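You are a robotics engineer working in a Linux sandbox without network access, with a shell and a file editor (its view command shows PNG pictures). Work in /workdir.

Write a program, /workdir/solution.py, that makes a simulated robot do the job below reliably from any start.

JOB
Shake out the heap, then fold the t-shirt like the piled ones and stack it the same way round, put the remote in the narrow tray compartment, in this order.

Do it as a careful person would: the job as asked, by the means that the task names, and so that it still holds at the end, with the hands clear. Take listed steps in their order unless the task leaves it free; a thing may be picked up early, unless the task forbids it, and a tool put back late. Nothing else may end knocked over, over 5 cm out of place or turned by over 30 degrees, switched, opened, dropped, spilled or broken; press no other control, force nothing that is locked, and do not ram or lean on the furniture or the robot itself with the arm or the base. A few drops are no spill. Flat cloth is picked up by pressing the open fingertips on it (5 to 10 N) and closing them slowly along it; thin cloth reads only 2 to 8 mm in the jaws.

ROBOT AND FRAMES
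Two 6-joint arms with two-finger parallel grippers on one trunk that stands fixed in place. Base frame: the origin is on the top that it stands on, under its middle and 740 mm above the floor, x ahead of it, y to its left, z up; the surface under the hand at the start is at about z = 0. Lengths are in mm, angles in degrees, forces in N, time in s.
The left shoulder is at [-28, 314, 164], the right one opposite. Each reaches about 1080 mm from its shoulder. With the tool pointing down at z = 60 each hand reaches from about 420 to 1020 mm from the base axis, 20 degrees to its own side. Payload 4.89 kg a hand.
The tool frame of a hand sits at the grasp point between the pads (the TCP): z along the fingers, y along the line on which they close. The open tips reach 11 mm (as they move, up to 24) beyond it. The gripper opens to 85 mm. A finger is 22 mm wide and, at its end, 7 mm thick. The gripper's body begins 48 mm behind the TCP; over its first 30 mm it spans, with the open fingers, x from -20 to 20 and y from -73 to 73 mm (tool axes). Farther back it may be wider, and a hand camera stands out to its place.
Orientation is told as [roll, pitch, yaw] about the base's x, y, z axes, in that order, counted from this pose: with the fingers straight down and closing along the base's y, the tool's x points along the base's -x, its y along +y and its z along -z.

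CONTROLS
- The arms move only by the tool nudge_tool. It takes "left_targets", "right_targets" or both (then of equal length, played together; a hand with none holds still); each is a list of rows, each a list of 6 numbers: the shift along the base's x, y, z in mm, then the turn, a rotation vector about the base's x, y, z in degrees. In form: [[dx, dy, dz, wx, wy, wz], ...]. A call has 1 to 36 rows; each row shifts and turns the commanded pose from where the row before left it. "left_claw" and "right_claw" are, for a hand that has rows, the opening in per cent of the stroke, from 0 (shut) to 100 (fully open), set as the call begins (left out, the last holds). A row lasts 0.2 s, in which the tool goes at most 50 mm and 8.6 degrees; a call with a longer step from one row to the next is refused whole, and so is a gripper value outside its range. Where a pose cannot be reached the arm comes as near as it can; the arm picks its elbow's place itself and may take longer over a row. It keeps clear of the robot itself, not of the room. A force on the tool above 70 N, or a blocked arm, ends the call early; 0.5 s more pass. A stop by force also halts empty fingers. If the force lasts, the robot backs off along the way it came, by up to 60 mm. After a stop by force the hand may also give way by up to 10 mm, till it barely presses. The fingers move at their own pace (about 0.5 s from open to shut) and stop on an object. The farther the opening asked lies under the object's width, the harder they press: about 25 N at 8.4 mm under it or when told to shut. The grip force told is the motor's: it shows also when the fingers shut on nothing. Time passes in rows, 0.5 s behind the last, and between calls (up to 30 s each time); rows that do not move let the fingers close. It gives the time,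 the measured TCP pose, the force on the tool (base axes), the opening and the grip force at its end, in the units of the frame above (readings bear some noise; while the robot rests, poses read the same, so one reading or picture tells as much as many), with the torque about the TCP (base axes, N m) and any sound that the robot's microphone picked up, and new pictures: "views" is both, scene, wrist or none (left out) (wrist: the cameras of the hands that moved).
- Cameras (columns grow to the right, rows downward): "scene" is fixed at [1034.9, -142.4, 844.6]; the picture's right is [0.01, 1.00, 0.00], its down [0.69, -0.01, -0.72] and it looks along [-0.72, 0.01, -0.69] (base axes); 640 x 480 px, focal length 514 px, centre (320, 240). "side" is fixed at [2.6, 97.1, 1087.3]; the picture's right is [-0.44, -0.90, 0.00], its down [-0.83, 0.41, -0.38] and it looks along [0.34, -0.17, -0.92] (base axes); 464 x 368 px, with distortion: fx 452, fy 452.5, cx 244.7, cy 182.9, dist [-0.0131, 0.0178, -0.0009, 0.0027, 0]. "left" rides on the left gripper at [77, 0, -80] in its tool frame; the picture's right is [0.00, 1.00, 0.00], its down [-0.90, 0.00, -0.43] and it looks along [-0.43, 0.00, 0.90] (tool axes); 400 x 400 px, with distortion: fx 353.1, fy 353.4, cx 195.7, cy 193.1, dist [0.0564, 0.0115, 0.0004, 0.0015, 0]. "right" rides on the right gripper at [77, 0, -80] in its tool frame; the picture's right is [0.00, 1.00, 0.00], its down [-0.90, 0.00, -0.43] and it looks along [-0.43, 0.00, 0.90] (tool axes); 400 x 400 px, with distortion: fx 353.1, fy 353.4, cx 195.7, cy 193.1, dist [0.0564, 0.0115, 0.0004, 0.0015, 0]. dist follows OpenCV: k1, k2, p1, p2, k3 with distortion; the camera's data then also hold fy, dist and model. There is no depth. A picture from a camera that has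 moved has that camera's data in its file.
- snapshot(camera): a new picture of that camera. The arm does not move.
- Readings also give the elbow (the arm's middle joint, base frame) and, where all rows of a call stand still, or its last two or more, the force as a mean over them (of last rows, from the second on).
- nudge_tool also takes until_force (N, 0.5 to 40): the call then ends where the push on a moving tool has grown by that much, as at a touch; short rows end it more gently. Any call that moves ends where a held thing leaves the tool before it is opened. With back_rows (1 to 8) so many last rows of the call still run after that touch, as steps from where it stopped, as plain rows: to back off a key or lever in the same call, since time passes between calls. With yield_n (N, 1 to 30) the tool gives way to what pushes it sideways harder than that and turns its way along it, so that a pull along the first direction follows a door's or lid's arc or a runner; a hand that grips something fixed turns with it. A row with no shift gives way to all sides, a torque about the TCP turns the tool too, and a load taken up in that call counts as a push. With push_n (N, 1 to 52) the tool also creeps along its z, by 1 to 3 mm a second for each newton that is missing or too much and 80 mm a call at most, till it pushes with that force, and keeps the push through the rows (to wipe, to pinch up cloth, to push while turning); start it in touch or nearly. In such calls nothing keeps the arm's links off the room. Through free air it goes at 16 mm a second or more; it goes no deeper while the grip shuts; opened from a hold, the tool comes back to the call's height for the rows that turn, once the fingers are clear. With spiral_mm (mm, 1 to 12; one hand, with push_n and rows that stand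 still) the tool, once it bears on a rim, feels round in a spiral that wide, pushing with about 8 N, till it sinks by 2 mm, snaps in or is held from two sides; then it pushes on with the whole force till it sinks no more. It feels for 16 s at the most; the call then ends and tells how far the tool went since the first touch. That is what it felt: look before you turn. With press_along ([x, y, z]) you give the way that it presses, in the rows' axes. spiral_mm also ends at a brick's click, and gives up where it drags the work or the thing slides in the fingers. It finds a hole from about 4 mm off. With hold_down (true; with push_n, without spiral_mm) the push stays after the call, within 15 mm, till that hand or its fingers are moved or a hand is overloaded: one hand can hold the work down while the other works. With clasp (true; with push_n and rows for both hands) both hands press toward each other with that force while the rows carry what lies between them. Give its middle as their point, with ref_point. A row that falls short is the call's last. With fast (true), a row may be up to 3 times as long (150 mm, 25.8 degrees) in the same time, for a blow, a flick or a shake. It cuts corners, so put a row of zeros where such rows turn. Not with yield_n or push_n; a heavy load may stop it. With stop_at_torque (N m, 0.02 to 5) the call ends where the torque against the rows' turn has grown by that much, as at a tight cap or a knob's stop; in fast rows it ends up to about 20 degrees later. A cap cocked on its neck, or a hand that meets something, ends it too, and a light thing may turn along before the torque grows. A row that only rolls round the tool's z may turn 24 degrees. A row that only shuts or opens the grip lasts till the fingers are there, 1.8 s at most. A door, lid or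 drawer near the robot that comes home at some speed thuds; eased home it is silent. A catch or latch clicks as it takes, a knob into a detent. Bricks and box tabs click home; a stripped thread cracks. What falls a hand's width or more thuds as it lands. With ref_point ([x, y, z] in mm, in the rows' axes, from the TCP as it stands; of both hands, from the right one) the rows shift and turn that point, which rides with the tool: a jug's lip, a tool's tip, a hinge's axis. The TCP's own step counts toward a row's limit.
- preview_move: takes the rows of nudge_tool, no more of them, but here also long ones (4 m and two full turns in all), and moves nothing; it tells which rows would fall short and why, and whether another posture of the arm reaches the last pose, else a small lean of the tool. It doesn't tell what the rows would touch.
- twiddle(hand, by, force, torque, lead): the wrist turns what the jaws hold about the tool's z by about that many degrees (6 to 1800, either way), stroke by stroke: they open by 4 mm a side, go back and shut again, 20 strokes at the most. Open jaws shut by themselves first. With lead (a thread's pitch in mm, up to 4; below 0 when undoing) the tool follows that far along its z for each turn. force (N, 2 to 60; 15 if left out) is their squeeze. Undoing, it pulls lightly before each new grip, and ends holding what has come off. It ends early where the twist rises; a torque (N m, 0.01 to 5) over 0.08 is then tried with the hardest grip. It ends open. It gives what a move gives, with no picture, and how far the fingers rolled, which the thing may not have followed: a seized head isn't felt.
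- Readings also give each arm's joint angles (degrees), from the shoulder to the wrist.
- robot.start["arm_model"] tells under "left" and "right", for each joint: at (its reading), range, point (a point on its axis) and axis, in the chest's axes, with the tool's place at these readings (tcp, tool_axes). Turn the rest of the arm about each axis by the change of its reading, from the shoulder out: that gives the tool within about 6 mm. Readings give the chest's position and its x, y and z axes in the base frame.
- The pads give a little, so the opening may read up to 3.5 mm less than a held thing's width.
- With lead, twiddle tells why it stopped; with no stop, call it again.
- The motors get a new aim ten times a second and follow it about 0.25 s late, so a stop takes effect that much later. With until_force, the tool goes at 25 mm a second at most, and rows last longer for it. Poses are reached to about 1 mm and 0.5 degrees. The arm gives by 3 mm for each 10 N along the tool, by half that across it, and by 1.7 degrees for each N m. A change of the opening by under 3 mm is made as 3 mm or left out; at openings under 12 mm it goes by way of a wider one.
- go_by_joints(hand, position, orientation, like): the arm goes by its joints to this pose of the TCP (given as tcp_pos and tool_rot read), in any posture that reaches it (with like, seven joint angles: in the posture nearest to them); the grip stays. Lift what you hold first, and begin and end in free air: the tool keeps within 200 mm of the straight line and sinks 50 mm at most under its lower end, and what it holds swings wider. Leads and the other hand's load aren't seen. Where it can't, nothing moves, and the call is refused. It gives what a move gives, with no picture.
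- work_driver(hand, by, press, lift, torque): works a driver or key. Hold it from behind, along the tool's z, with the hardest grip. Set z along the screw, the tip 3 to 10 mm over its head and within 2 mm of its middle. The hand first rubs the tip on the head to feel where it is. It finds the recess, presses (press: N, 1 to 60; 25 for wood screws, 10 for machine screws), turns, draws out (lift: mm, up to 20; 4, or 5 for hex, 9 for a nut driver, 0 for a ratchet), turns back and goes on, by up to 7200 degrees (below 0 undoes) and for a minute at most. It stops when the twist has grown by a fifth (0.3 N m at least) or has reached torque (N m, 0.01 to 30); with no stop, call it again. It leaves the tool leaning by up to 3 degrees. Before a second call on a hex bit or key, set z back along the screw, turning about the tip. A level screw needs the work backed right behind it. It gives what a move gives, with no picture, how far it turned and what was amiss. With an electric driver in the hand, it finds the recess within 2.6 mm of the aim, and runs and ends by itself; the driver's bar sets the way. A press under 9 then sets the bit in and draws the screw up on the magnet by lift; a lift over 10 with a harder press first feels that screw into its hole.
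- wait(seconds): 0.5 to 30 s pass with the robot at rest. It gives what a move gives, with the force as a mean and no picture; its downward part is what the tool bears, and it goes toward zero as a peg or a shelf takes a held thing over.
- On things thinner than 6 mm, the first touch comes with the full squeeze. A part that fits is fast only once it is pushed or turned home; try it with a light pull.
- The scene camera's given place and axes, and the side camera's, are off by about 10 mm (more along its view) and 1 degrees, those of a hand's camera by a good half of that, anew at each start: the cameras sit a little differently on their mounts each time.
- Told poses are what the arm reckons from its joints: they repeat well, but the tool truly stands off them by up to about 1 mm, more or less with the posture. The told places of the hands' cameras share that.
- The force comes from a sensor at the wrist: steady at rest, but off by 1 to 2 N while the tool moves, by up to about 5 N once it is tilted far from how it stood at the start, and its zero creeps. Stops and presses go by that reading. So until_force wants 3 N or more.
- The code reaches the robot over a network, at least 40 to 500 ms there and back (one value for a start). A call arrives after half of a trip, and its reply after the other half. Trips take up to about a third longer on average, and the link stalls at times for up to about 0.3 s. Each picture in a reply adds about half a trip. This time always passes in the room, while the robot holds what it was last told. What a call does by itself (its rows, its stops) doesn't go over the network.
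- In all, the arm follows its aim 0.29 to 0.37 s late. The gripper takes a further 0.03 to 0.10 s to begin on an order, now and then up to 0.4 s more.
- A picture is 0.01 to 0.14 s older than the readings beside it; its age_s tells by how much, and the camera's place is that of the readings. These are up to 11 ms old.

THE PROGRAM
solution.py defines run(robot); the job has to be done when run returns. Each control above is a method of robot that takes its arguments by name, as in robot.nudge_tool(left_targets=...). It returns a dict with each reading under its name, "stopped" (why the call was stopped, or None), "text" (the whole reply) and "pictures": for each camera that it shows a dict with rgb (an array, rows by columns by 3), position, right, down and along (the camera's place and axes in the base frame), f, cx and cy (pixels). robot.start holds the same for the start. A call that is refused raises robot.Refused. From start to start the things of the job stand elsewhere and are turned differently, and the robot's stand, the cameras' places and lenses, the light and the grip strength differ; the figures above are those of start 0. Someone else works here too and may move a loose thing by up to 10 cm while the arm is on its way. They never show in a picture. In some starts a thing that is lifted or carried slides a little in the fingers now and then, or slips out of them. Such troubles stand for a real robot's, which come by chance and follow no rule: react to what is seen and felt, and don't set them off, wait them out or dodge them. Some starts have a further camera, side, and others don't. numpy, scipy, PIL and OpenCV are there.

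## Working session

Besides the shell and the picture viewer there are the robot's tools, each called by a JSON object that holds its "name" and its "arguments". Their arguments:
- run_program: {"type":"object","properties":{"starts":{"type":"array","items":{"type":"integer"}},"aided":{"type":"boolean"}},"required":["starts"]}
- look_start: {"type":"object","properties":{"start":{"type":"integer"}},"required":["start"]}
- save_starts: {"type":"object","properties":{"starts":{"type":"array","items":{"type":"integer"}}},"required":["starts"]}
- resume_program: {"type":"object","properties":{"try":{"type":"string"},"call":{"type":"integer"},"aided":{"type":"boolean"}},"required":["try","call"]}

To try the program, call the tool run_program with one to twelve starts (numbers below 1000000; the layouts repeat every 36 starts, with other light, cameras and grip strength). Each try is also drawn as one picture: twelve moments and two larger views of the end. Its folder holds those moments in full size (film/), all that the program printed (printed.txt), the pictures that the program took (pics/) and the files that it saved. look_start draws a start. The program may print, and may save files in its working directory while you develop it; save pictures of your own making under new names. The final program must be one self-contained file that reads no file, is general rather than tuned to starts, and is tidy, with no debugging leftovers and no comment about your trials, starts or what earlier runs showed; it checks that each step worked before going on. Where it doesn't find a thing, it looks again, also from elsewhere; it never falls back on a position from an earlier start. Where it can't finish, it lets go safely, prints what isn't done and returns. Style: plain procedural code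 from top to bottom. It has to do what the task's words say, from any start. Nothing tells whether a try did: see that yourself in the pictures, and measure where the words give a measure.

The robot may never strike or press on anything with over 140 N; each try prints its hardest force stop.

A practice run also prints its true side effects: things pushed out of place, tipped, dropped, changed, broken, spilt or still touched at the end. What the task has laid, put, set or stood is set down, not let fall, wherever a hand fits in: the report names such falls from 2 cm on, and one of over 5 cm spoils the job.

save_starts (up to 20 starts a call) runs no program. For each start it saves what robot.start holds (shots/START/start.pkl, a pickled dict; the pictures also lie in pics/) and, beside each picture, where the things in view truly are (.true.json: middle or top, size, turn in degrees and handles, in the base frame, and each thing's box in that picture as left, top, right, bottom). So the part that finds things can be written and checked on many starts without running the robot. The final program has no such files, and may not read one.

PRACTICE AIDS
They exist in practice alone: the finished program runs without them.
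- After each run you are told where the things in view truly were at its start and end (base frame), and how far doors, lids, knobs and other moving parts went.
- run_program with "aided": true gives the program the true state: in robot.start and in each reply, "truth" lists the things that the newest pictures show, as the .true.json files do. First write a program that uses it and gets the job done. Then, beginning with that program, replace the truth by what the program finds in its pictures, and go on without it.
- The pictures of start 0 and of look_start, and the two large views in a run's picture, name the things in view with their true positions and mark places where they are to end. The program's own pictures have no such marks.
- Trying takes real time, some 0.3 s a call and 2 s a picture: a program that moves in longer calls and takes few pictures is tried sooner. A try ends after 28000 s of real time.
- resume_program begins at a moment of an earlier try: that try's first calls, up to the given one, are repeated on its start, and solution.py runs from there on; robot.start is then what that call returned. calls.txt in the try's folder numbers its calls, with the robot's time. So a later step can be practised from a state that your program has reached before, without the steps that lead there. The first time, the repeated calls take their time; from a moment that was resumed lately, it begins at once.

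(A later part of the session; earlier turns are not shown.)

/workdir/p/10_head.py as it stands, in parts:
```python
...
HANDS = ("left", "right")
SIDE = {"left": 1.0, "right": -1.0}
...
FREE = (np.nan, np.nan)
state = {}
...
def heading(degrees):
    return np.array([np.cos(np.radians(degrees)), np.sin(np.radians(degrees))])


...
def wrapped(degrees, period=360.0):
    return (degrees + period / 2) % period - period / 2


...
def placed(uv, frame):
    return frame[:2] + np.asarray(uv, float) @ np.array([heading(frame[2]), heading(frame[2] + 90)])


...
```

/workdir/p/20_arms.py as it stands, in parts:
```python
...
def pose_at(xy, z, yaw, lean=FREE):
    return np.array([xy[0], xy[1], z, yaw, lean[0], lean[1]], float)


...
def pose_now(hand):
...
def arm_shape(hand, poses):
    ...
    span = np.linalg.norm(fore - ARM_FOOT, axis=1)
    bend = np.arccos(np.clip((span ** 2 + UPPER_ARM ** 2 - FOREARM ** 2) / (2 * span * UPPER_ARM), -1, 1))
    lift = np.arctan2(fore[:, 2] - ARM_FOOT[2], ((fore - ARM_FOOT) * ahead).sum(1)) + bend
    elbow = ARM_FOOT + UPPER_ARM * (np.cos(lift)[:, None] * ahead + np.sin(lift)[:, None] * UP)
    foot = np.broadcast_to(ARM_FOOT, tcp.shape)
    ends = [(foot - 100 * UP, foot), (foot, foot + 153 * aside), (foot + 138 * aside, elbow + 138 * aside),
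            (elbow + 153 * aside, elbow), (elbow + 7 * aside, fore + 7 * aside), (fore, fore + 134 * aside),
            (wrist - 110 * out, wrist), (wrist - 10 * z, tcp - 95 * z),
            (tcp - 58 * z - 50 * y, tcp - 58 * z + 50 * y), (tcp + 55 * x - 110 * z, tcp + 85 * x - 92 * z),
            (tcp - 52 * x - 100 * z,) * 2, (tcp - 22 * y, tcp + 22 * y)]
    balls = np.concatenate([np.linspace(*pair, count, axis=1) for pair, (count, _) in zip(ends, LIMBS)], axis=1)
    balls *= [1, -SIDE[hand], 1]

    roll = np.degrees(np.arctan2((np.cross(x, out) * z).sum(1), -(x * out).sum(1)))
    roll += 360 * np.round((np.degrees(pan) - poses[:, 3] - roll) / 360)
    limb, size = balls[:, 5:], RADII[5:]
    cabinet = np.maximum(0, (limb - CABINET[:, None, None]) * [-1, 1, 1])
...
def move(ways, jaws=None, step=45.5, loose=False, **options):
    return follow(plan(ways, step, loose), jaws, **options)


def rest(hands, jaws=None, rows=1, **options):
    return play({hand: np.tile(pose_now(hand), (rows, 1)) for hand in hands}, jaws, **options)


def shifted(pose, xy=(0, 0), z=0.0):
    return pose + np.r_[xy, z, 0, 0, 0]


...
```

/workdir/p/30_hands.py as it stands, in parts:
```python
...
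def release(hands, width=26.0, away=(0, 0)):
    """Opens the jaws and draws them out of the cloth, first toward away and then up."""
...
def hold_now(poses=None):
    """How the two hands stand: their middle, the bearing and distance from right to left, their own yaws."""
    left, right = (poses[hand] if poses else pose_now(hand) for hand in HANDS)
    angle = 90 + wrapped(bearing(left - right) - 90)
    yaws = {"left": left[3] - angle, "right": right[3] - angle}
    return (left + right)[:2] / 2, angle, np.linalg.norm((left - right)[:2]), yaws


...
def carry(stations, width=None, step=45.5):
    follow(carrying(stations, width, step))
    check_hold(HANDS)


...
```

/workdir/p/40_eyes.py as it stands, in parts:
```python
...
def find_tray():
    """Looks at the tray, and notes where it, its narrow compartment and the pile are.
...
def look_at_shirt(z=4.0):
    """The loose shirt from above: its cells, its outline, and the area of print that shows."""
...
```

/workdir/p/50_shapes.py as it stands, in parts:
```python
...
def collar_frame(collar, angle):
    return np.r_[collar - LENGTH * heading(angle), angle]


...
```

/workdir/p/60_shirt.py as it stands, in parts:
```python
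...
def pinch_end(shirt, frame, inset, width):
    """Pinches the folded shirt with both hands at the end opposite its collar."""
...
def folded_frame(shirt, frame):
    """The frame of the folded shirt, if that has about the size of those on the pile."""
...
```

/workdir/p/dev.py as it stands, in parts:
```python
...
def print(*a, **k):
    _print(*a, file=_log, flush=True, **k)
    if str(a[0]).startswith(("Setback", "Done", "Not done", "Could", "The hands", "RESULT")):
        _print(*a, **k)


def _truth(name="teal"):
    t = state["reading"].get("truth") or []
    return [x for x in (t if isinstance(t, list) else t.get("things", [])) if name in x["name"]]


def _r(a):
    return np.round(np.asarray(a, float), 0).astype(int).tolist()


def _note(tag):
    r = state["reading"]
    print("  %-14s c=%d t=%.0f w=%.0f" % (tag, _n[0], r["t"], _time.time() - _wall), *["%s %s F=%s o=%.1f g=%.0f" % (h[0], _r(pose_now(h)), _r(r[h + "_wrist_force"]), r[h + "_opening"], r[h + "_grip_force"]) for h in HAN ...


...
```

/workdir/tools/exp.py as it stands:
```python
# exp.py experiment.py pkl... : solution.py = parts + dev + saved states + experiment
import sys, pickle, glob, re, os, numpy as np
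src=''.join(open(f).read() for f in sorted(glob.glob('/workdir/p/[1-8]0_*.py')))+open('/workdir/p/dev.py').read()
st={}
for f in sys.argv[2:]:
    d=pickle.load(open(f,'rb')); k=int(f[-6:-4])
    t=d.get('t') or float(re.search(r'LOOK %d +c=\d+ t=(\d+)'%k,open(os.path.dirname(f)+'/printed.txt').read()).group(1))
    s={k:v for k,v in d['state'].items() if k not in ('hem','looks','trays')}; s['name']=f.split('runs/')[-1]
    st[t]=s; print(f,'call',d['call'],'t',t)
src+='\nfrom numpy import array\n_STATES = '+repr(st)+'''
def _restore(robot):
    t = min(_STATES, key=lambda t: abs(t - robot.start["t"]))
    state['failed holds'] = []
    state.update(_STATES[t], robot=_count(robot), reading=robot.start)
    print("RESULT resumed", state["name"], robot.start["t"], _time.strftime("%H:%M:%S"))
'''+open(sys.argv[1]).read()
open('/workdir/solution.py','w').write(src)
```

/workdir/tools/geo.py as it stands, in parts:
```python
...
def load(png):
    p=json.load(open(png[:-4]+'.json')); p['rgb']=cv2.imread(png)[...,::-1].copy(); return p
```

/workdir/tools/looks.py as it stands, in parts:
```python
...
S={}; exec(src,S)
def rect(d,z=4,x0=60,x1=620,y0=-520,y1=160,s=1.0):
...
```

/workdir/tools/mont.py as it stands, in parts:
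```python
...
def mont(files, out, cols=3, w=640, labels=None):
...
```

View /workdir/viz/a.png

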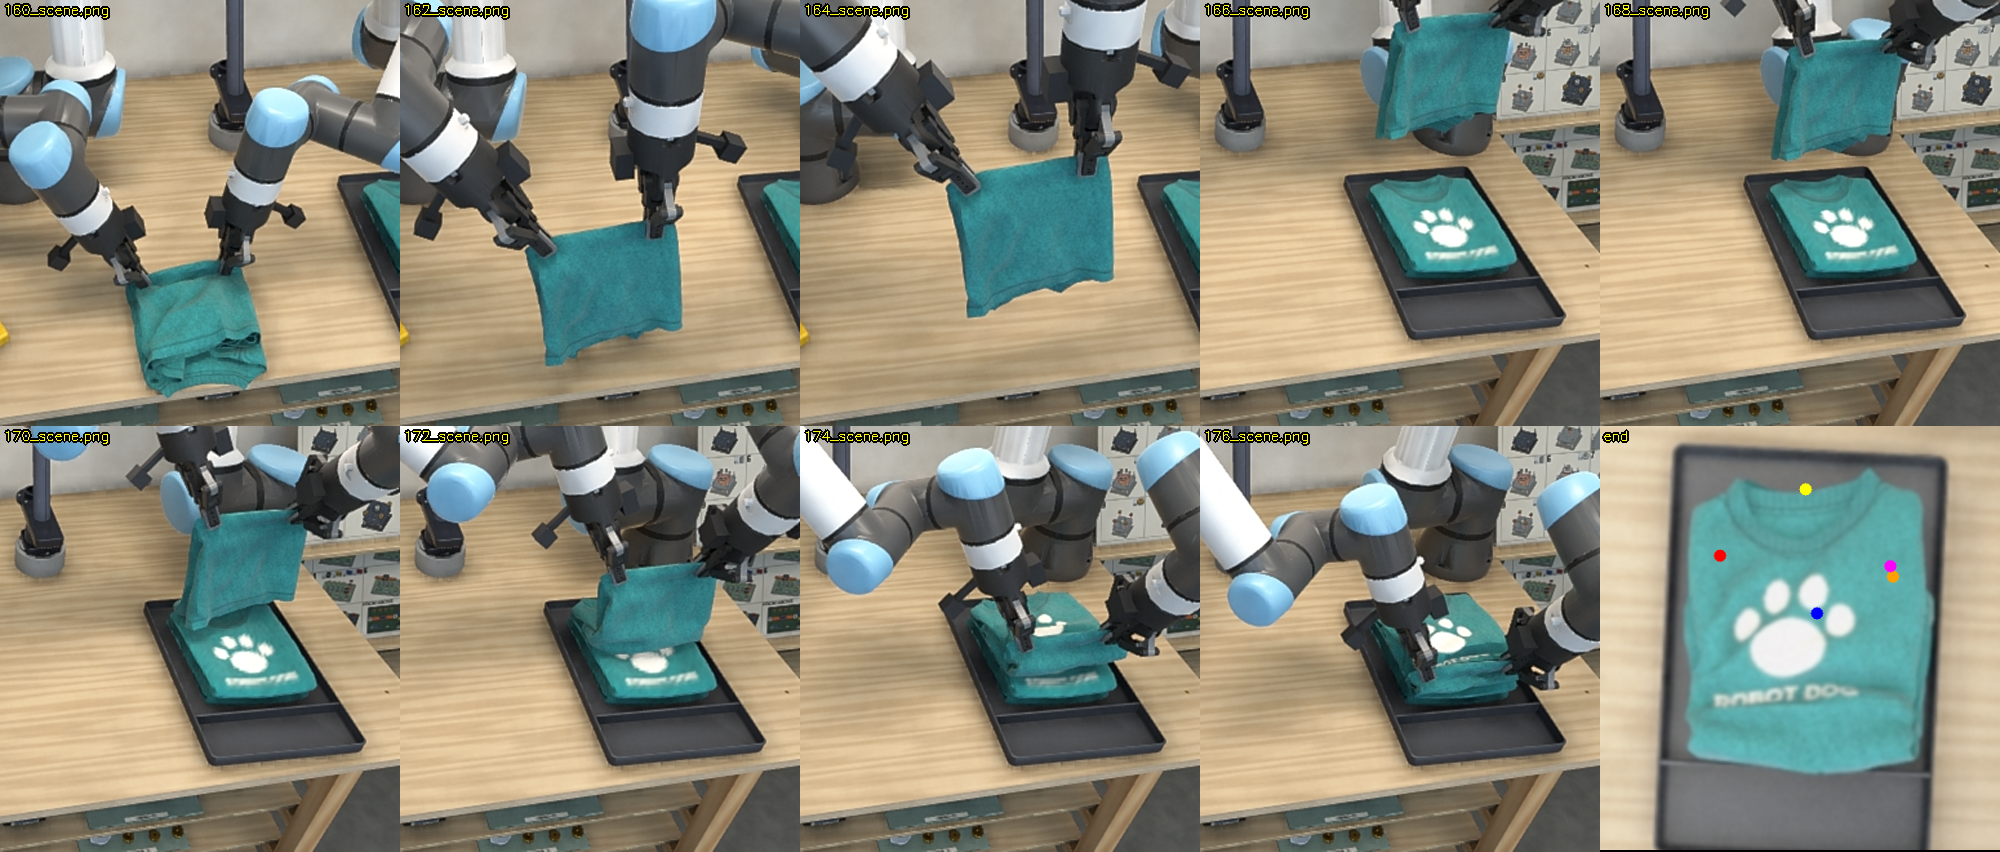

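```bash
cd /workdir && sed -i 's/(tcp - 58 \* z - 50 \* y, tcp - 58 \* z + 50 \* y)/(tcp - 58 * z - 55 * y, tcp - 58 * z + 55 * y)/' p/20_arms.py && cat > /tmp/r.py <<'EOF'
import sys; sys.path.insert(0,'/workdir/tools')
from looks import *
S['state'].update({})
for pile in ([321,266,-1],[290,298,-11],[330,246,0],[295,229,11],[312,213,9],[330,290,-14],[335,280,12],[294,225,-13]):
    pile=np.array(pile,float); o=[]
    for lean,sl,sr in ((50,10,-25),(55,10,-30),(45,10,-25),(60,8,-25)):
        P={}
        for h,side in (('left',sl),('right',sr)):
            s=S['SIDE'][h]
            P[h]=np.array([S['pose_at'](S['placed']((u,s*64),pile),z,pile[2]-s*90,S['placed']((lean*f,side),pile)-pile[:2]) for u,z,f in ((-8,170,.3),(50,105,.7),(82,60,1),(115,70,1))])
        sh={h:S['arm_shape'](h,P[h]) for h in P}
        o.append([int(sh['left'][1].min()),int(sh['right'][1].min()),int(S['least_gap'](sh['left'][0],S['RADII'],sh['right'][0],S['RADII']).min())])
    print(pile,o)
EOF
python3 /tmp/r.py
cat > p/e13.py <<'EOF'

def peek(tag):
    rest(HANDS, views="scene")
    _note(tag)
    t = _truth()[0]
    print("      own", _r(t["own_corners"]), "neck", _r(t["neck"]), "corners", _r(t["corners"]), "top", t["top_z"])


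def run(robot):
    _restore(robot)
    pile = state["pile"]
    shirt = _pick_shirt = look_at_shirt(12.0)
    frame = folded_frame(shirt, collar_frame(np.array([570., -160]), 0))
    INSET, OPEN, LEAN, END, ZEND = 14, 46.0, 52, 82, 62
    pinch_end(shirt, frame, INSET, OPEN)
    middle, angle, width, _ = hold_now()
    ahead = heading(frame[2])
    across_pile = pile[2] + 90 + wrapped(angle - frame[2] - 90)
    carry([(middle + 50 * ahead, 126, angle), (middle + 130 * ahead, 226, angle), (middle + 130 * ahead + (0, 30), 310, angle),
           (placed((20, -120), pile), 320, across_pile), (placed((-112, 0), pile), 315, across_pile)], width + 4)
    _, _, width, yaws = hold_now()
    ways = {}
    for hand in HANDS:
        side = {"left": 10, "right": -25}[hand]
        ways[hand] = [pose_at(placed((u, 0), pile) + SIDE[hand] * heading(across_pile) * width / 2, z, yaws[hand] + across_pile,
                              FREE if f is None else placed((LEAN * f, side), pile) - pile[:2])
                      for u, z, f in ((-112, 265, None), (-15, 168, 0.3), (END - 32, 100, 0.75), (END, ZEND, 1))]
    move(ways, step=34)
    peek("down")
    rest(HANDS, dict.fromkeys(HANDS, 24.0))
    move({hand: [shifted(pose_now(hand), 36 * heading(pile[2]), 8)] for hand in HANDS}, step=20)
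    peek("out")
    release(HANDS, 24.0, 10 * heading(pile[2]))
    peek("clear")
    find_tray()
    print("RESULT", _time.strftime("%H:%M:%S"))
EOF
python3 tools/exp.py p/e13.py runs/016_start14/look08.pkl
cat > tools/stk.py <<'EOF'
import sys,glob,cv2,pickle; sys.path.insert(0,'/workdir/tools')
from looks import rect, mont
ims=[];lab=[]
for r in sys.argv[1:]:
    fs=sorted(glob.glob(r+'/pics/*scene.png'))[-3:]
    ims+=[cv2.imread(f)[200:400,410:610] for f in fs]; lab+=[r[5:]]*4
    d=pickle.load(open(sorted(glob.glob(r+'/tray*.pkl'))[-1],'rb')); d['truth']=[t for t in d['truth'] if 'own_corners' in t][:1]; c=d['state']['tray']
    ims.append(rect(d,60,c[0]-180,c[0]+140,c[1]-160,c[1]+160,0.7))
mont(ims,'/workdir/viz/a.png',4,440,lab)
EOF
```

```text
[321. 266.  -1.] [[59, 88, 50], [68, 85, 58], [51, 87, 51], [76, 81, 42]]
[290. 298. -11.] [[46, 81, 50], [54, 78, 58], [38, 81, 51], [59, 81, 42]]
[330. 246.   0.] [[69, 89, 50], [77, 85, 58], [60, 89, 51], [86, 81, 42]]
[295. 229.  11.] [[3, 95, 50], [11, 85, 58], [-4, 95, 51], [22, 81, 42]]
[312. 213.   9.] [[31, 95, 50], [39, 85, 58], [23, 95, 51], [51, 81, 42]]
[330. 290. -14.] [[95, 81, 50], [97, 78, 58], [87, 81, 51], [89, 81, 42]]
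[335. 280.  12.] [[48, 53, 50], [56, 42, 58], [40, 83, 51], [64, -3, 42]]
[294. 225. -13.] [[62, 82, 50], [70, 82, 58], [53, 82, 51], [80, 81, 42]]
runs/016_start14/look08.pkl call 119 t 312.1
```

{"name": "resume_program", "arguments": {"try": "016_start14", "call": 119, "aided": true}}

```text
start 14: the program ran to its end; ended at 350 s after 17 calls; force stops 0; side effects: none; picture: runs/018_start14/film.png
truly, at the start (base frame, mm): teal t-shirt middle [351.0, -204.0, 32.0], its own corners (two of the hem, then the upper outer ends) [[436.0, -189.0, 2.0], [359.0, -209.0, 1.0], [303.0, -106.0, 1.0], [408.0, -278.0, 1.0]], the middle of its top edge [261.0, -177.0, 2.0], 20% lying open; remote middle [440.0, -481.0, 13.0], turned 119.0 degrees; narrow tray compartment top [490.0, 256.0, 4.0], turned 87.0 degrees; show tray middle [355.0, 263.0, 12.0], turned 87.0 degrees
truly, at the end (base frame, mm): teal t-shirt middle [326.0, 267.0, 61.0], its own corners (two of the hem, then the upper outer ends) [[245.0, 211.0, 47.0], [266.0, 338.0, 50.0], [256.0, 339.0, 49.0], [298.0, 271.0, 56.0]], the middle of its top edge [201.0, 261.0, 40.0], 30% lying open; remote middle [440.0, -481.0, 13.0], turned 119.0 degrees; narrow tray compartment top [490.0, 256.0, 4.0], turned 87.0 degrees
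RESULT resumed 016_start14/look08.pkl 312.1 14:03:46
RESULT 14:07:21
```

```bash
cd /workdir && cut -c1-260 runs/018_start14/log.txt; python3 tools/stk.py runs/018_start14
```

```text
RESULT resumed 016_start14/look08.pkl 312.1 14:03:46
  LOOK 1         c=2 t=315 w=5 | l [450, 470, 281, -20, 0, 0] F=[0, 0, 0] o=85.2 g=0 | r [451, -165, 458, 0, 25, 0] F=[0, 1, 1] o=85.2 g=0 | 
      own [[551, -187, 6], [512, -126, 16], [507, -99, 12], [452, -146, 28]] neck [555, -158, 2] open 0.27 top 44.0
      area 38600 print 0
      BUNDLE [ 146.9 -162.3    0.5] size [228, 184] [[98, 90], [89, 81]] neck [[408, 1]]
  pinch True     c=6 t=326 w=65 | l [354, -95, 10, -89, 0, 12] F=[2, -2, 8] o=7.5 g=28 | r [363, -218, 13, 91, 0, -24] F=[-1, 2, 7] o=6.8 g=31 | 
  down           c=9 t=336 w=171 | l [402, 328, 62, -92, 52, 9] F=[0, 2, 0] o=6.8 g=25 | r [406, 201, 62, 88, 51, -26] F=[1, 4, 3] o=5.5 g=28 | 
      own [[245, 211, 47], [266, 338, 51], [257, 339, 49], [298, 271, 56]] neck [201, 262, 41] corners [[412, 171, 64], [418, 356, 72], [208, 355, 51], [211, 174, 40]] top 81.0
  out            c=12 t=340 w=202 | l [438, 327, 70, -92, 52, 9] F=[0, 3, -1] o=24.0 g=0 | r [442, 199, 69, 88, 51, -26] F=[2, 2, 0] o=23.5 g=0 | 
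      own [[245, 211, 47], [266, 338, 50], [256, 339, 49], [298, 271, 56]] neck [201, 261, 40] corners [[419, 173, 65], [426, 352, 64], [208, 355, 49], [211, 174, 38]] top 84.0
  release        c=12 t=340 w=202 | l [438, 327, 70, -92, 52, 9] F=[0, 3, -1] o=24.0 g=0 | r [442, 199, 69, 88, 51, -26] F=[2, 2, 0] o=23.5 g=0 | 
  clear          c=15 t=344 w=208 | l [447, 327, 130, -92, 46, 11] F=[0, 2, -1] o=24.0 g=0 | r [452, 199, 130, 88, 39, -23] F=[1, 2, 0] o=23.5 g=0 | 
      own [[245, 211, 47], [266, 338, 50], [256, 339, 49], [298, 271, 56]] neck [201, 261, 40] corners [[419, 173, 65], [426, 352, 64], [208, 355, 49], [211, 174, 38]] top 84.0
   TRAY c=17 pile [310.8 267.6   1.1] [248. 218.] print [326. 248.] tray [353.  261.6  -2.9] comp [487.8 254.7  -2.9]
      true [('narrow', [490.0, 256.0, 4.0], 87.0)] [([326.0, 267.0, 61.0], [[419.0, 173.0, 65.0], [426.0, 352.0, 64.0], [208.0, 355.0, 49.0], [211.0, 174.0, 38.0]], [201.0, 261.0, 40.0])]
RESULT 14:07:21
```

View /workdir/viz/a.png

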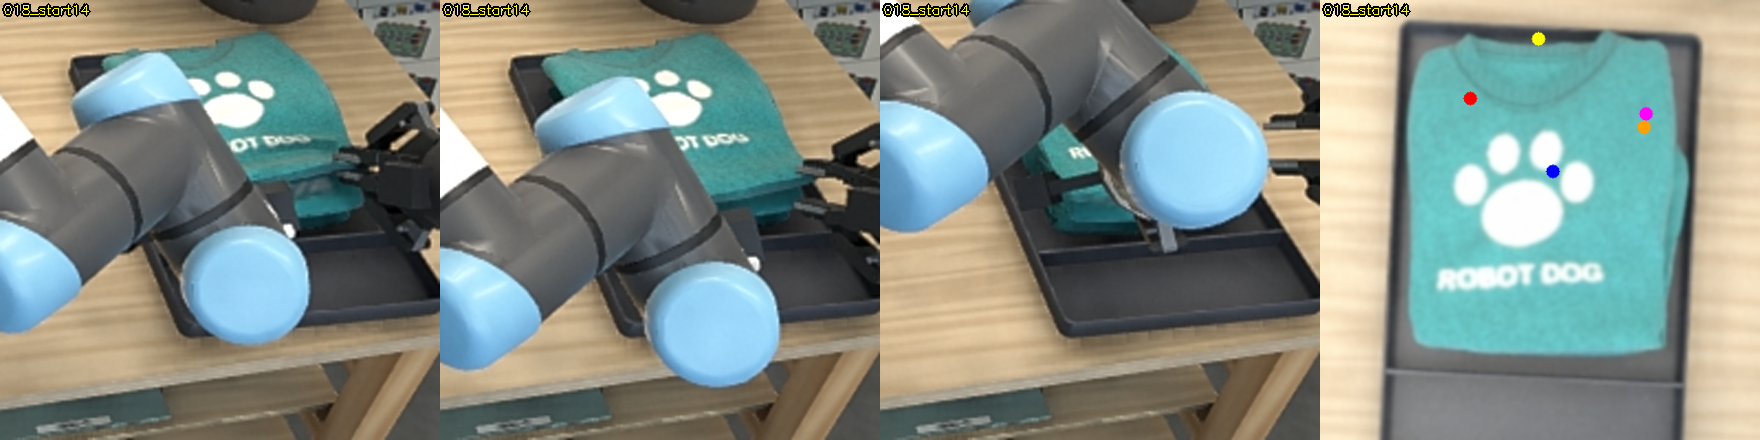

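```bash
cd /workdir && ls && wc -l p/*.py && cat p/10_head.py p/20_arms.py
```

```text
__pycache__
mk.sh
p
p_old
pics
runs
shots
solution.py
src
start0
tools
viz
   60 p/10_head.py
  235 p/20_arms.py
  141 p/30_hands.py
  203 p/40_eyes.py
  185 p/50_shapes.py
  246 p/60_shirt.py
   65 p/70_remote.py
   53 p/80_run.py
  100 p/dev.py
   32 p/e10.py
   35 p/e11.py
   30 p/e12.py
   36 p/e13.py
   48 p/e8.py
   22 p/e9.py
 1491 total
"""Shake out a heaped t-shirt, fold it, stack it on the pile, and put the remote in the tray."""
import cv2
import numpy as np
from scipy.optimize import least_squares
from scipy.spatial import cKDTree
from scipy.spatial.transform import Rotation

HANDS = ("left", "right")
SIDE = {"left": 1.0, "right": -1.0}
UP = np.array([0.0, 0.0, 1.0])
FREE = (np.nan, np.nan)
state = {}


class Setback(Exception):
    """A step did not work, and the job has to be taken up again from a fresh look."""


# ---------------------------------------------------------------- plane geometry
# A frame is [x, y, bearing]. In it, u runs along the bearing and v to the left of that.

def unit(v):
    return v / np.maximum(np.linalg.norm(v, axis=-1, keepdims=True), 1e-9)


def heading(degrees):
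    return np.array([np.cos(np.radians(degrees)), np.sin(np.radians(degrees))])


def bearing(v):
    return np.degrees(np.arctan2(v[1], v[0]))


def wrapped(degrees, period=360.0):
    return (degrees + period / 2) % period - period / 2


def local(points, frame):
    return (points - frame[:2]) @ np.c_[heading(frame[2]), heading(frame[2] + 90)]


def placed(uv, frame):
    return frame[:2] + np.asarray(uv, float) @ np.array([heading(frame[2]), heading(frame[2] + 90)])


def box_around(points):
    """The smallest box round the points: a frame at its middle along its longer side, and its size."""
    middle, size, angle = cv2.minAreaRect(points.astype(np.float32))
    return np.r_[middle, angle + 90 * (size[0] < size[1])], np.sort(size)[::-1]


def box_corners(frame, size):
    return placed(np.array([[-1, -1], [1, -1], [1, 1], [-1, 1]]) * size / 2, frame)


def beyond_box(points, frame, size):
    """How far each point lies outside the box."""
    return (np.abs(local(points, frame)) - size / 2).max(axis=-1)


# ---------------------------------------------------------------- the arms
# A pose is [x, y, z, yaw, lean x, lean y] of the shut fingertips: the tool points down, is turned by
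# the yaw, and its wrist then leans toward the vector (lean x, lean y) by that length in degrees.

ARM_FOOT = np.array([60.0, -420.0, 164.0])
UPPER_ARM, FOREARM, WRIST_OFFSET, WRIST_LINK, HAND_LENGTH = 425.0, 392.0, 134.0, 100.0, 242.0
TIP_LENGTH = 24.0
WALL_X, TABLE_FRONT = -222.0, 555.0
CABINET = np.array([(550.0, -640.0, 235.0), (485.0, -720.0, 140.0)])
POLE = np.vstack([np.linspace([0, 0, 80], [-100, 0, 800], 14), [[0, 0, 30], [25, 0, 90], [-60, 0, 80]]])
POLE_RADII = np.r_[np.full(14, 26.0), 52, 35, 40]
LIMBS = [(2, 70), (3, 65), (7, 50), (3, 62), (7, 45), (3, 45), (3, 45), (4, 44), (3, 25), (2, 26), (1, 22), (2, 12)]
RADII = np.repeat([radius for _, radius in LIMBS], [count for count, _ in LIMBS]).astype(float)
LEANS = np.array([(13.0 * (i + j % 2 / 2), 11.3 * j) for i in range(-6, 7) for j in range(-6, 7)])
LEANS = LEANS[np.linalg.norm(LEANS, axis=1) < 67]


def pose_at(xy, z, yaw, lean=FREE):
    return np.array([xy[0], xy[1], z, yaw, lean[0], lean[1]], float)


def swing(lean):
    lean = np.atleast_2d(lean)
    return Rotation.from_rotvec(np.c_[-lean[:, 1], lean[:, 0], np.zeros(len(lean))], degrees=True)


def tool_axes(poses):
    """The tool's axes (columns, in the base frame) for each pose."""
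    poses = np.atleast_2d(poses)
    twist = Rotation.from_rotvec(np.outer(poses[:, 3], UP), degrees=True)
    return (swing(poses[:, 4:]) * twist).as_matrix() * [-1, 1, -1]


def pose_now(hand):
    reading = state["reading"]
    turn = Rotation.from_euler("xyz", reading[hand + "_tool_rot"], degrees=True)
    up = turn.apply(UP)
    lean = unit(up[:2]) * np.degrees(np.arccos(np.clip(up[2], -1, 1)))
    yaw = (swing(lean).inv() * turn).as_rotvec(degrees=True)[0, 2]
    joints = reading[hand + "_joint angles"]
    yaw += 360 * np.round((SIDE[hand] * (joints[6] - joints[0]) - yaw) / 360)
    return np.r_[reading[hand + "_tcp_pos"] - TIP_LENGTH * up, yaw, lean]


def least_gap(a, a_radii, b, b_radii):
    """The least distance between two sets of balls."""
    square = (a * a).sum(-1)[..., :, None] + (b * b).sum(-1)[..., None, :] - 2 * a @ np.swapaxes(b, -1, -2)
    return (np.sqrt(np.maximum(square, 0)) - a_radii[:, None] - b_radii).min(axis=(-1, -2))


def arm_shape(hand, poses):
    """For each pose: the arm as balls, and the room in mm that its limits and the fixtures leave it."""
    poses = np.atleast_2d(poses) * [1, -SIDE[hand], 1, -SIDE[hand], 1, -SIDE[hand]]
    x, y, z = np.moveaxis(tool_axes(poses), 2, 0)
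    tcp = poses[:, :3] - TIP_LENGTH * z
    wrist = tcp - HAND_LENGTH * z
    away = wrist - ARM_FOOT
    radius = np.hypot(away[:, 0], away[:, 1])
    pan = np.arctan2(away[:, 1], away[:, 0]) - np.arcsin(WRIST_OFFSET / np.maximum(radius, WRIST_OFFSET))
    ahead = np.c_[np.cos(pan), np.sin(pan), np.zeros(len(pan))]
    aside = np.cross(UP, ahead)
    out = unit(np.cross(z, aside))
    fore = wrist - WRIST_LINK * out - WRIST_OFFSET * aside
    span = np.linalg.norm(fore - ARM_FOOT, axis=1)
    bend = np.arccos(np.clip((span ** 2 + UPPER_ARM ** 2 - FOREARM ** 2) / (2 * span * UPPER_ARM), -1, 1))
    lift = np.arctan2(fore[:, 2] - ARM_FOOT[2], ((fore - ARM_FOOT) * ahead).sum(1)) + bend
    elbow = ARM_FOOT + UPPER_ARM * (np.cos(lift)[:, None] * ahead + np.sin(lift)[:, None] * UP)
    foot = np.broadcast_to(ARM_FOOT, tcp.shape)
    ends = [(foot - 100 * UP, foot), (foot, foot + 153 * aside), (foot + 138 * aside, elbow + 138 * aside),
            (elbow + 153 * aside, elbow), (elbow + 7 * aside, fore + 7 * aside), (fore, fore + 134 * aside),
            (wrist - 110 * out, wrist), (wrist - 10 * z, tcp - 95 * z),
            (tcp - 58 * z - 55 * y, tcp - 58 * z + 55 * y), (tcp + 55 * x - 110 * z, tcp + 85 * x - 92 * z),
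            (tcp - 52 * x - 100 * z,) * 2, (tcp - 22 * y, tcp + 22 * y)]
    balls = np.concatenate([np.linspace(*pair, count, axis=1) for pair, (count, _) in zip(ends, LIMBS)], axis=1)
    balls *= [1, -SIDE[hand], 1]

    roll = np.degrees(np.arctan2((np.cross(x, out) * z).sum(1), -(x * out).sum(1)))
    roll += 360 * np.round((np.degrees(pan) - poses[:, 3] - roll) / 360)
    limb, size = balls[:, 5:], RADII[5:]
    cabinet = np.maximum(0, (limb - CABINET[:, None, None]) * [-1, 1, 1])
    table = np.maximum(0, limb[:, :-8, ::2] - [TABLE_FRONT, 0])
    room = np.min([
        (limb[..., 0] - size).min(1) - WALL_X + 10,
        (np.linalg.norm(cabinet, axis=3) - size).min((0, 2)),
        (np.linalg.norm(table, axis=2) - size[:-8]).min(1) + 15,
        least_gap(limb, size, POLE, POLE_RADII) + 10,
        least_gap(balls[:, :12], RADII[:12], balls[:, 25:], RADII[25:]),
        least_gap(balls[:, 15:25], RADII[15:25], balls[:, 32:], RADII[32:]) + 10,
        1.5 * (UPPER_ARM + FOREARM + 8 - span), span - 105, radius - 150,
        3 * (177 - np.abs(roll)), 300 * (0.99 - np.abs((z * aside).sum(1)) ** 2)], axis=0)
    return balls, room


def crowding(room):
    """What it costs to leave an arm so little room."""
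    return (np.maximum(0, 55 - room) / 12) ** 2 + 8 * np.maximum(0, 28 - room)


def room_for(paths):
    """The least room left along paths of equal length; a hand without one stays where it is."""
    shapes = {hand: arm_shape(hand, paths.get(hand, pose_now(hand))) for hand in HANDS}
    between = least_gap(shapes["left"][0], RADII, shapes["right"][0], RADII)
    return np.min([between] + [shapes[hand][1] for hand in paths], axis=0)


def best_poses(options, hover=0.0):
    """From {hand: (poses, costs)}, the poses that suit the arms best together, and their cost.
    Each has to leave room also when it is higher by hover."""
    kept = {}
    for hand in HANDS:
        poses, costs = options.get(hand, (pose_now(hand)[None], np.zeros(1)))
        balls, room = arm_shape(hand, poses)
        if hand in options:
            costs = costs + crowding(np.minimum(room, arm_shape(hand, shifted(poses, z=hover))[1]))
        order = np.argsort(costs)[:30]
        kept[hand] = poses[order], balls[order], costs[order]
    gaps = least_gap(kept["left"][1][:, None], RADII, kept["right"][1][None], RADII)
    total = kept["left"][2][:, None] + kept["right"][2] + crowding(gaps)
    pick = dict(zip(HANDS, np.unravel_index(total.argmin(), total.shape)))
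    return {hand: kept[hand][0][pick[hand]] for hand in options}, total.min()


def cheapest_chain(costs, leans):
    """Picks one lean for each key pose, so that the costs and the changes of lean stay low."""
    total, came_from = costs[0], []
    for k in range(1, len(costs)):
        steps = total[:, None] + ((leans[k - 1][:, None] - leans[k][None]) ** 2).sum(2) / 250
        came_from.append(steps.argmin(0))
        total = steps.min(0) + costs[k]
    chain = [total.argmin()]
    for back in came_from[::-1]:
        chain.append(back[chain[-1]])
    return chain[::-1]


def plan(ways, step=45.5, loose=False, starts=None):
    """Rows of poses along each hand's waypoints. Leans are chosen where a waypoint leaves them FREE,
    on the way to such a waypoint, and with loose on the way to all."""
    keys = {hand: [starts[hand] if starts else pose_now(hand)] for hand in ways}
    given = {hand: [True] for hand in ways}
    for k in range(max(map(len, ways.values()))):
        legs = {hand: (keys[hand][-1], way[min(k, len(way) - 1)]) for hand, way in ways.items()}
        length = max(max(np.linalg.norm((b - a)[:3]) / step, np.linalg.norm(np.nan_to_num(b - a)[3:]) / 8)
                     for a, b in legs.values())
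        count = max(1, int(np.ceil(length / 2)))
        if length == 0 and k < max(map(len, ways.values())) - 1 and all(np.isnan(b[4]) for _, b in legs.values()):
            continue
        for hand, (a, b) in legs.items():
            ends = np.where(np.isnan(a), b, a), b
            keys[hand] += list(np.linspace(*ends, count + 1)[1:])
            fixed = not np.isnan(b[4])
            given[hand] += [fixed and not loose and not np.isnan(a[4])] * (count - 1) + [fixed]

    choices, balls, costs = {}, {}, {}
    for hand in ways:
        choices[hand] = [key[None] if fixed else np.c_[np.tile(key[:4], (len(LEANS), 1)), LEANS]
                         for key, fixed in zip(keys[hand], given[hand])]
        cuts = np.cumsum([len(c) for c in choices[hand]])[:-1]
        every = np.vstack(choices[hand])
        shape, room = arm_shape(hand, every)
        low = every[:, 2] < 40
        if low.any():
            room[low] = np.minimum(room[low], arm_shape(hand, shifted(every[low], z=60))[1])
        balls[hand] = np.split(shape, cuts)
        costs[hand] = np.split(crowding(room) + (every[:, 4:] ** 2).sum(1) / 1500, cuts)
    chosen = {hand: [arm_shape(hand, pose_now(hand))[0][0]] * len(keys[next(iter(ways))])
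              for hand in HANDS if hand not in ways}
    for hand in list(ways) * len(ways):
        other = chosen.get(HANDS[hand == "left"])
        extra = [0 if other is None else crowding(least_gap(b, RADII, other[k], RADII))
                 for k, b in enumerate(balls[hand])]
        chain = cheapest_chain([c + e for c, e in zip(costs[hand], extra)], [c[:, 4:] for c in choices[hand]])
        chosen[hand] = [b[i] for b, i in zip(balls[hand], chain)]
        keys[hand] = [c[i] for c, i in zip(choices[hand], chain)]

    paths = {hand: [] for hand in ways}
    for k in range(1, len(keys[next(iter(ways))])):
        legs = {hand: keys[hand][k - 1:k + 1] for hand in ways}
        count = int(np.ceil(max(max(np.linalg.norm((b - a)[:3]) / step, np.linalg.norm(turns_along([a, b])) / 8.2)
                                for a, b in legs.values()) - 0.01))
        for hand, (a, b) in legs.items():
            paths[hand] += list(np.linspace(a, b, max(count, not paths[hand]) + 1)[1:])
    return {hand: np.array(path) for hand, path in paths.items()}


def turns_along(poses):
    axes = Rotation.from_matrix(tool_axes(np.array(poses)))
    return (axes[1:] * axes[:-1].inv()).as_rotvec(degrees=True)


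def play(paths, jaws=None, **options):
    """Runs rows of poses. jaws gives openings in mm."""
    count = len(next(iter(paths.values())))
    for first in range(0, count, 36):
        call = dict(options)
        for hand, path in paths.items():
            poses = np.vstack([pose_now(hand) if first == 0 else path[first - 1], path[first:first + 36]])
            tcp = poses[:, :3] - TIP_LENGTH * tool_axes(poses)[:, :, 2]
            call[hand + "_targets"] = np.c_[np.diff(tcp, axis=0), turns_along(poses)].tolist()
            if first == 0 and hand in (jaws or {}):
                call[hand + "_claw"] = min(100.0, jaws[hand] / 0.85)
                state["shut"][hand] = jaws[hand] == 0
        state["reading"] = state["robot"].nudge_tool(**call)
        if state["reading"]["stopped"]:
            break
    return state["reading"]


def follow(paths, jaws=None, **options):
    """Runs rows of poses if they leave the arms room, and makes sure that the hands got to the end."""
    if room_for(paths).min() < min(12, room_for({hand: pose_now(hand) for hand in paths}).min() - 3):
        raise Setback("the arms have no room for a move")
    reading = play(paths, jaws, **options)
    miss = max(np.linalg.norm(pose_now(hand)[:3] - path[-1, :3]) for hand, path in paths.items())
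    if miss > 12:
        raise Setback("a move fell short: %s" % (reading["stopped"] or "out of reach"))
    return reading


def move(ways, jaws=None, step=45.5, loose=False, **options):
    return follow(plan(ways, step, loose), jaws, **options)


def rest(hands, jaws=None, rows=1, **options):
    return play({hand: np.tile(pose_now(hand), (rows, 1)) for hand in hands}, jaws, **options)


def shifted(pose, xy=(0, 0), z=0.0):
    return pose + np.r_[xy, z, 0, 0, 0]


def opening(hand):
    return state["reading"][hand + "_opening"]
```

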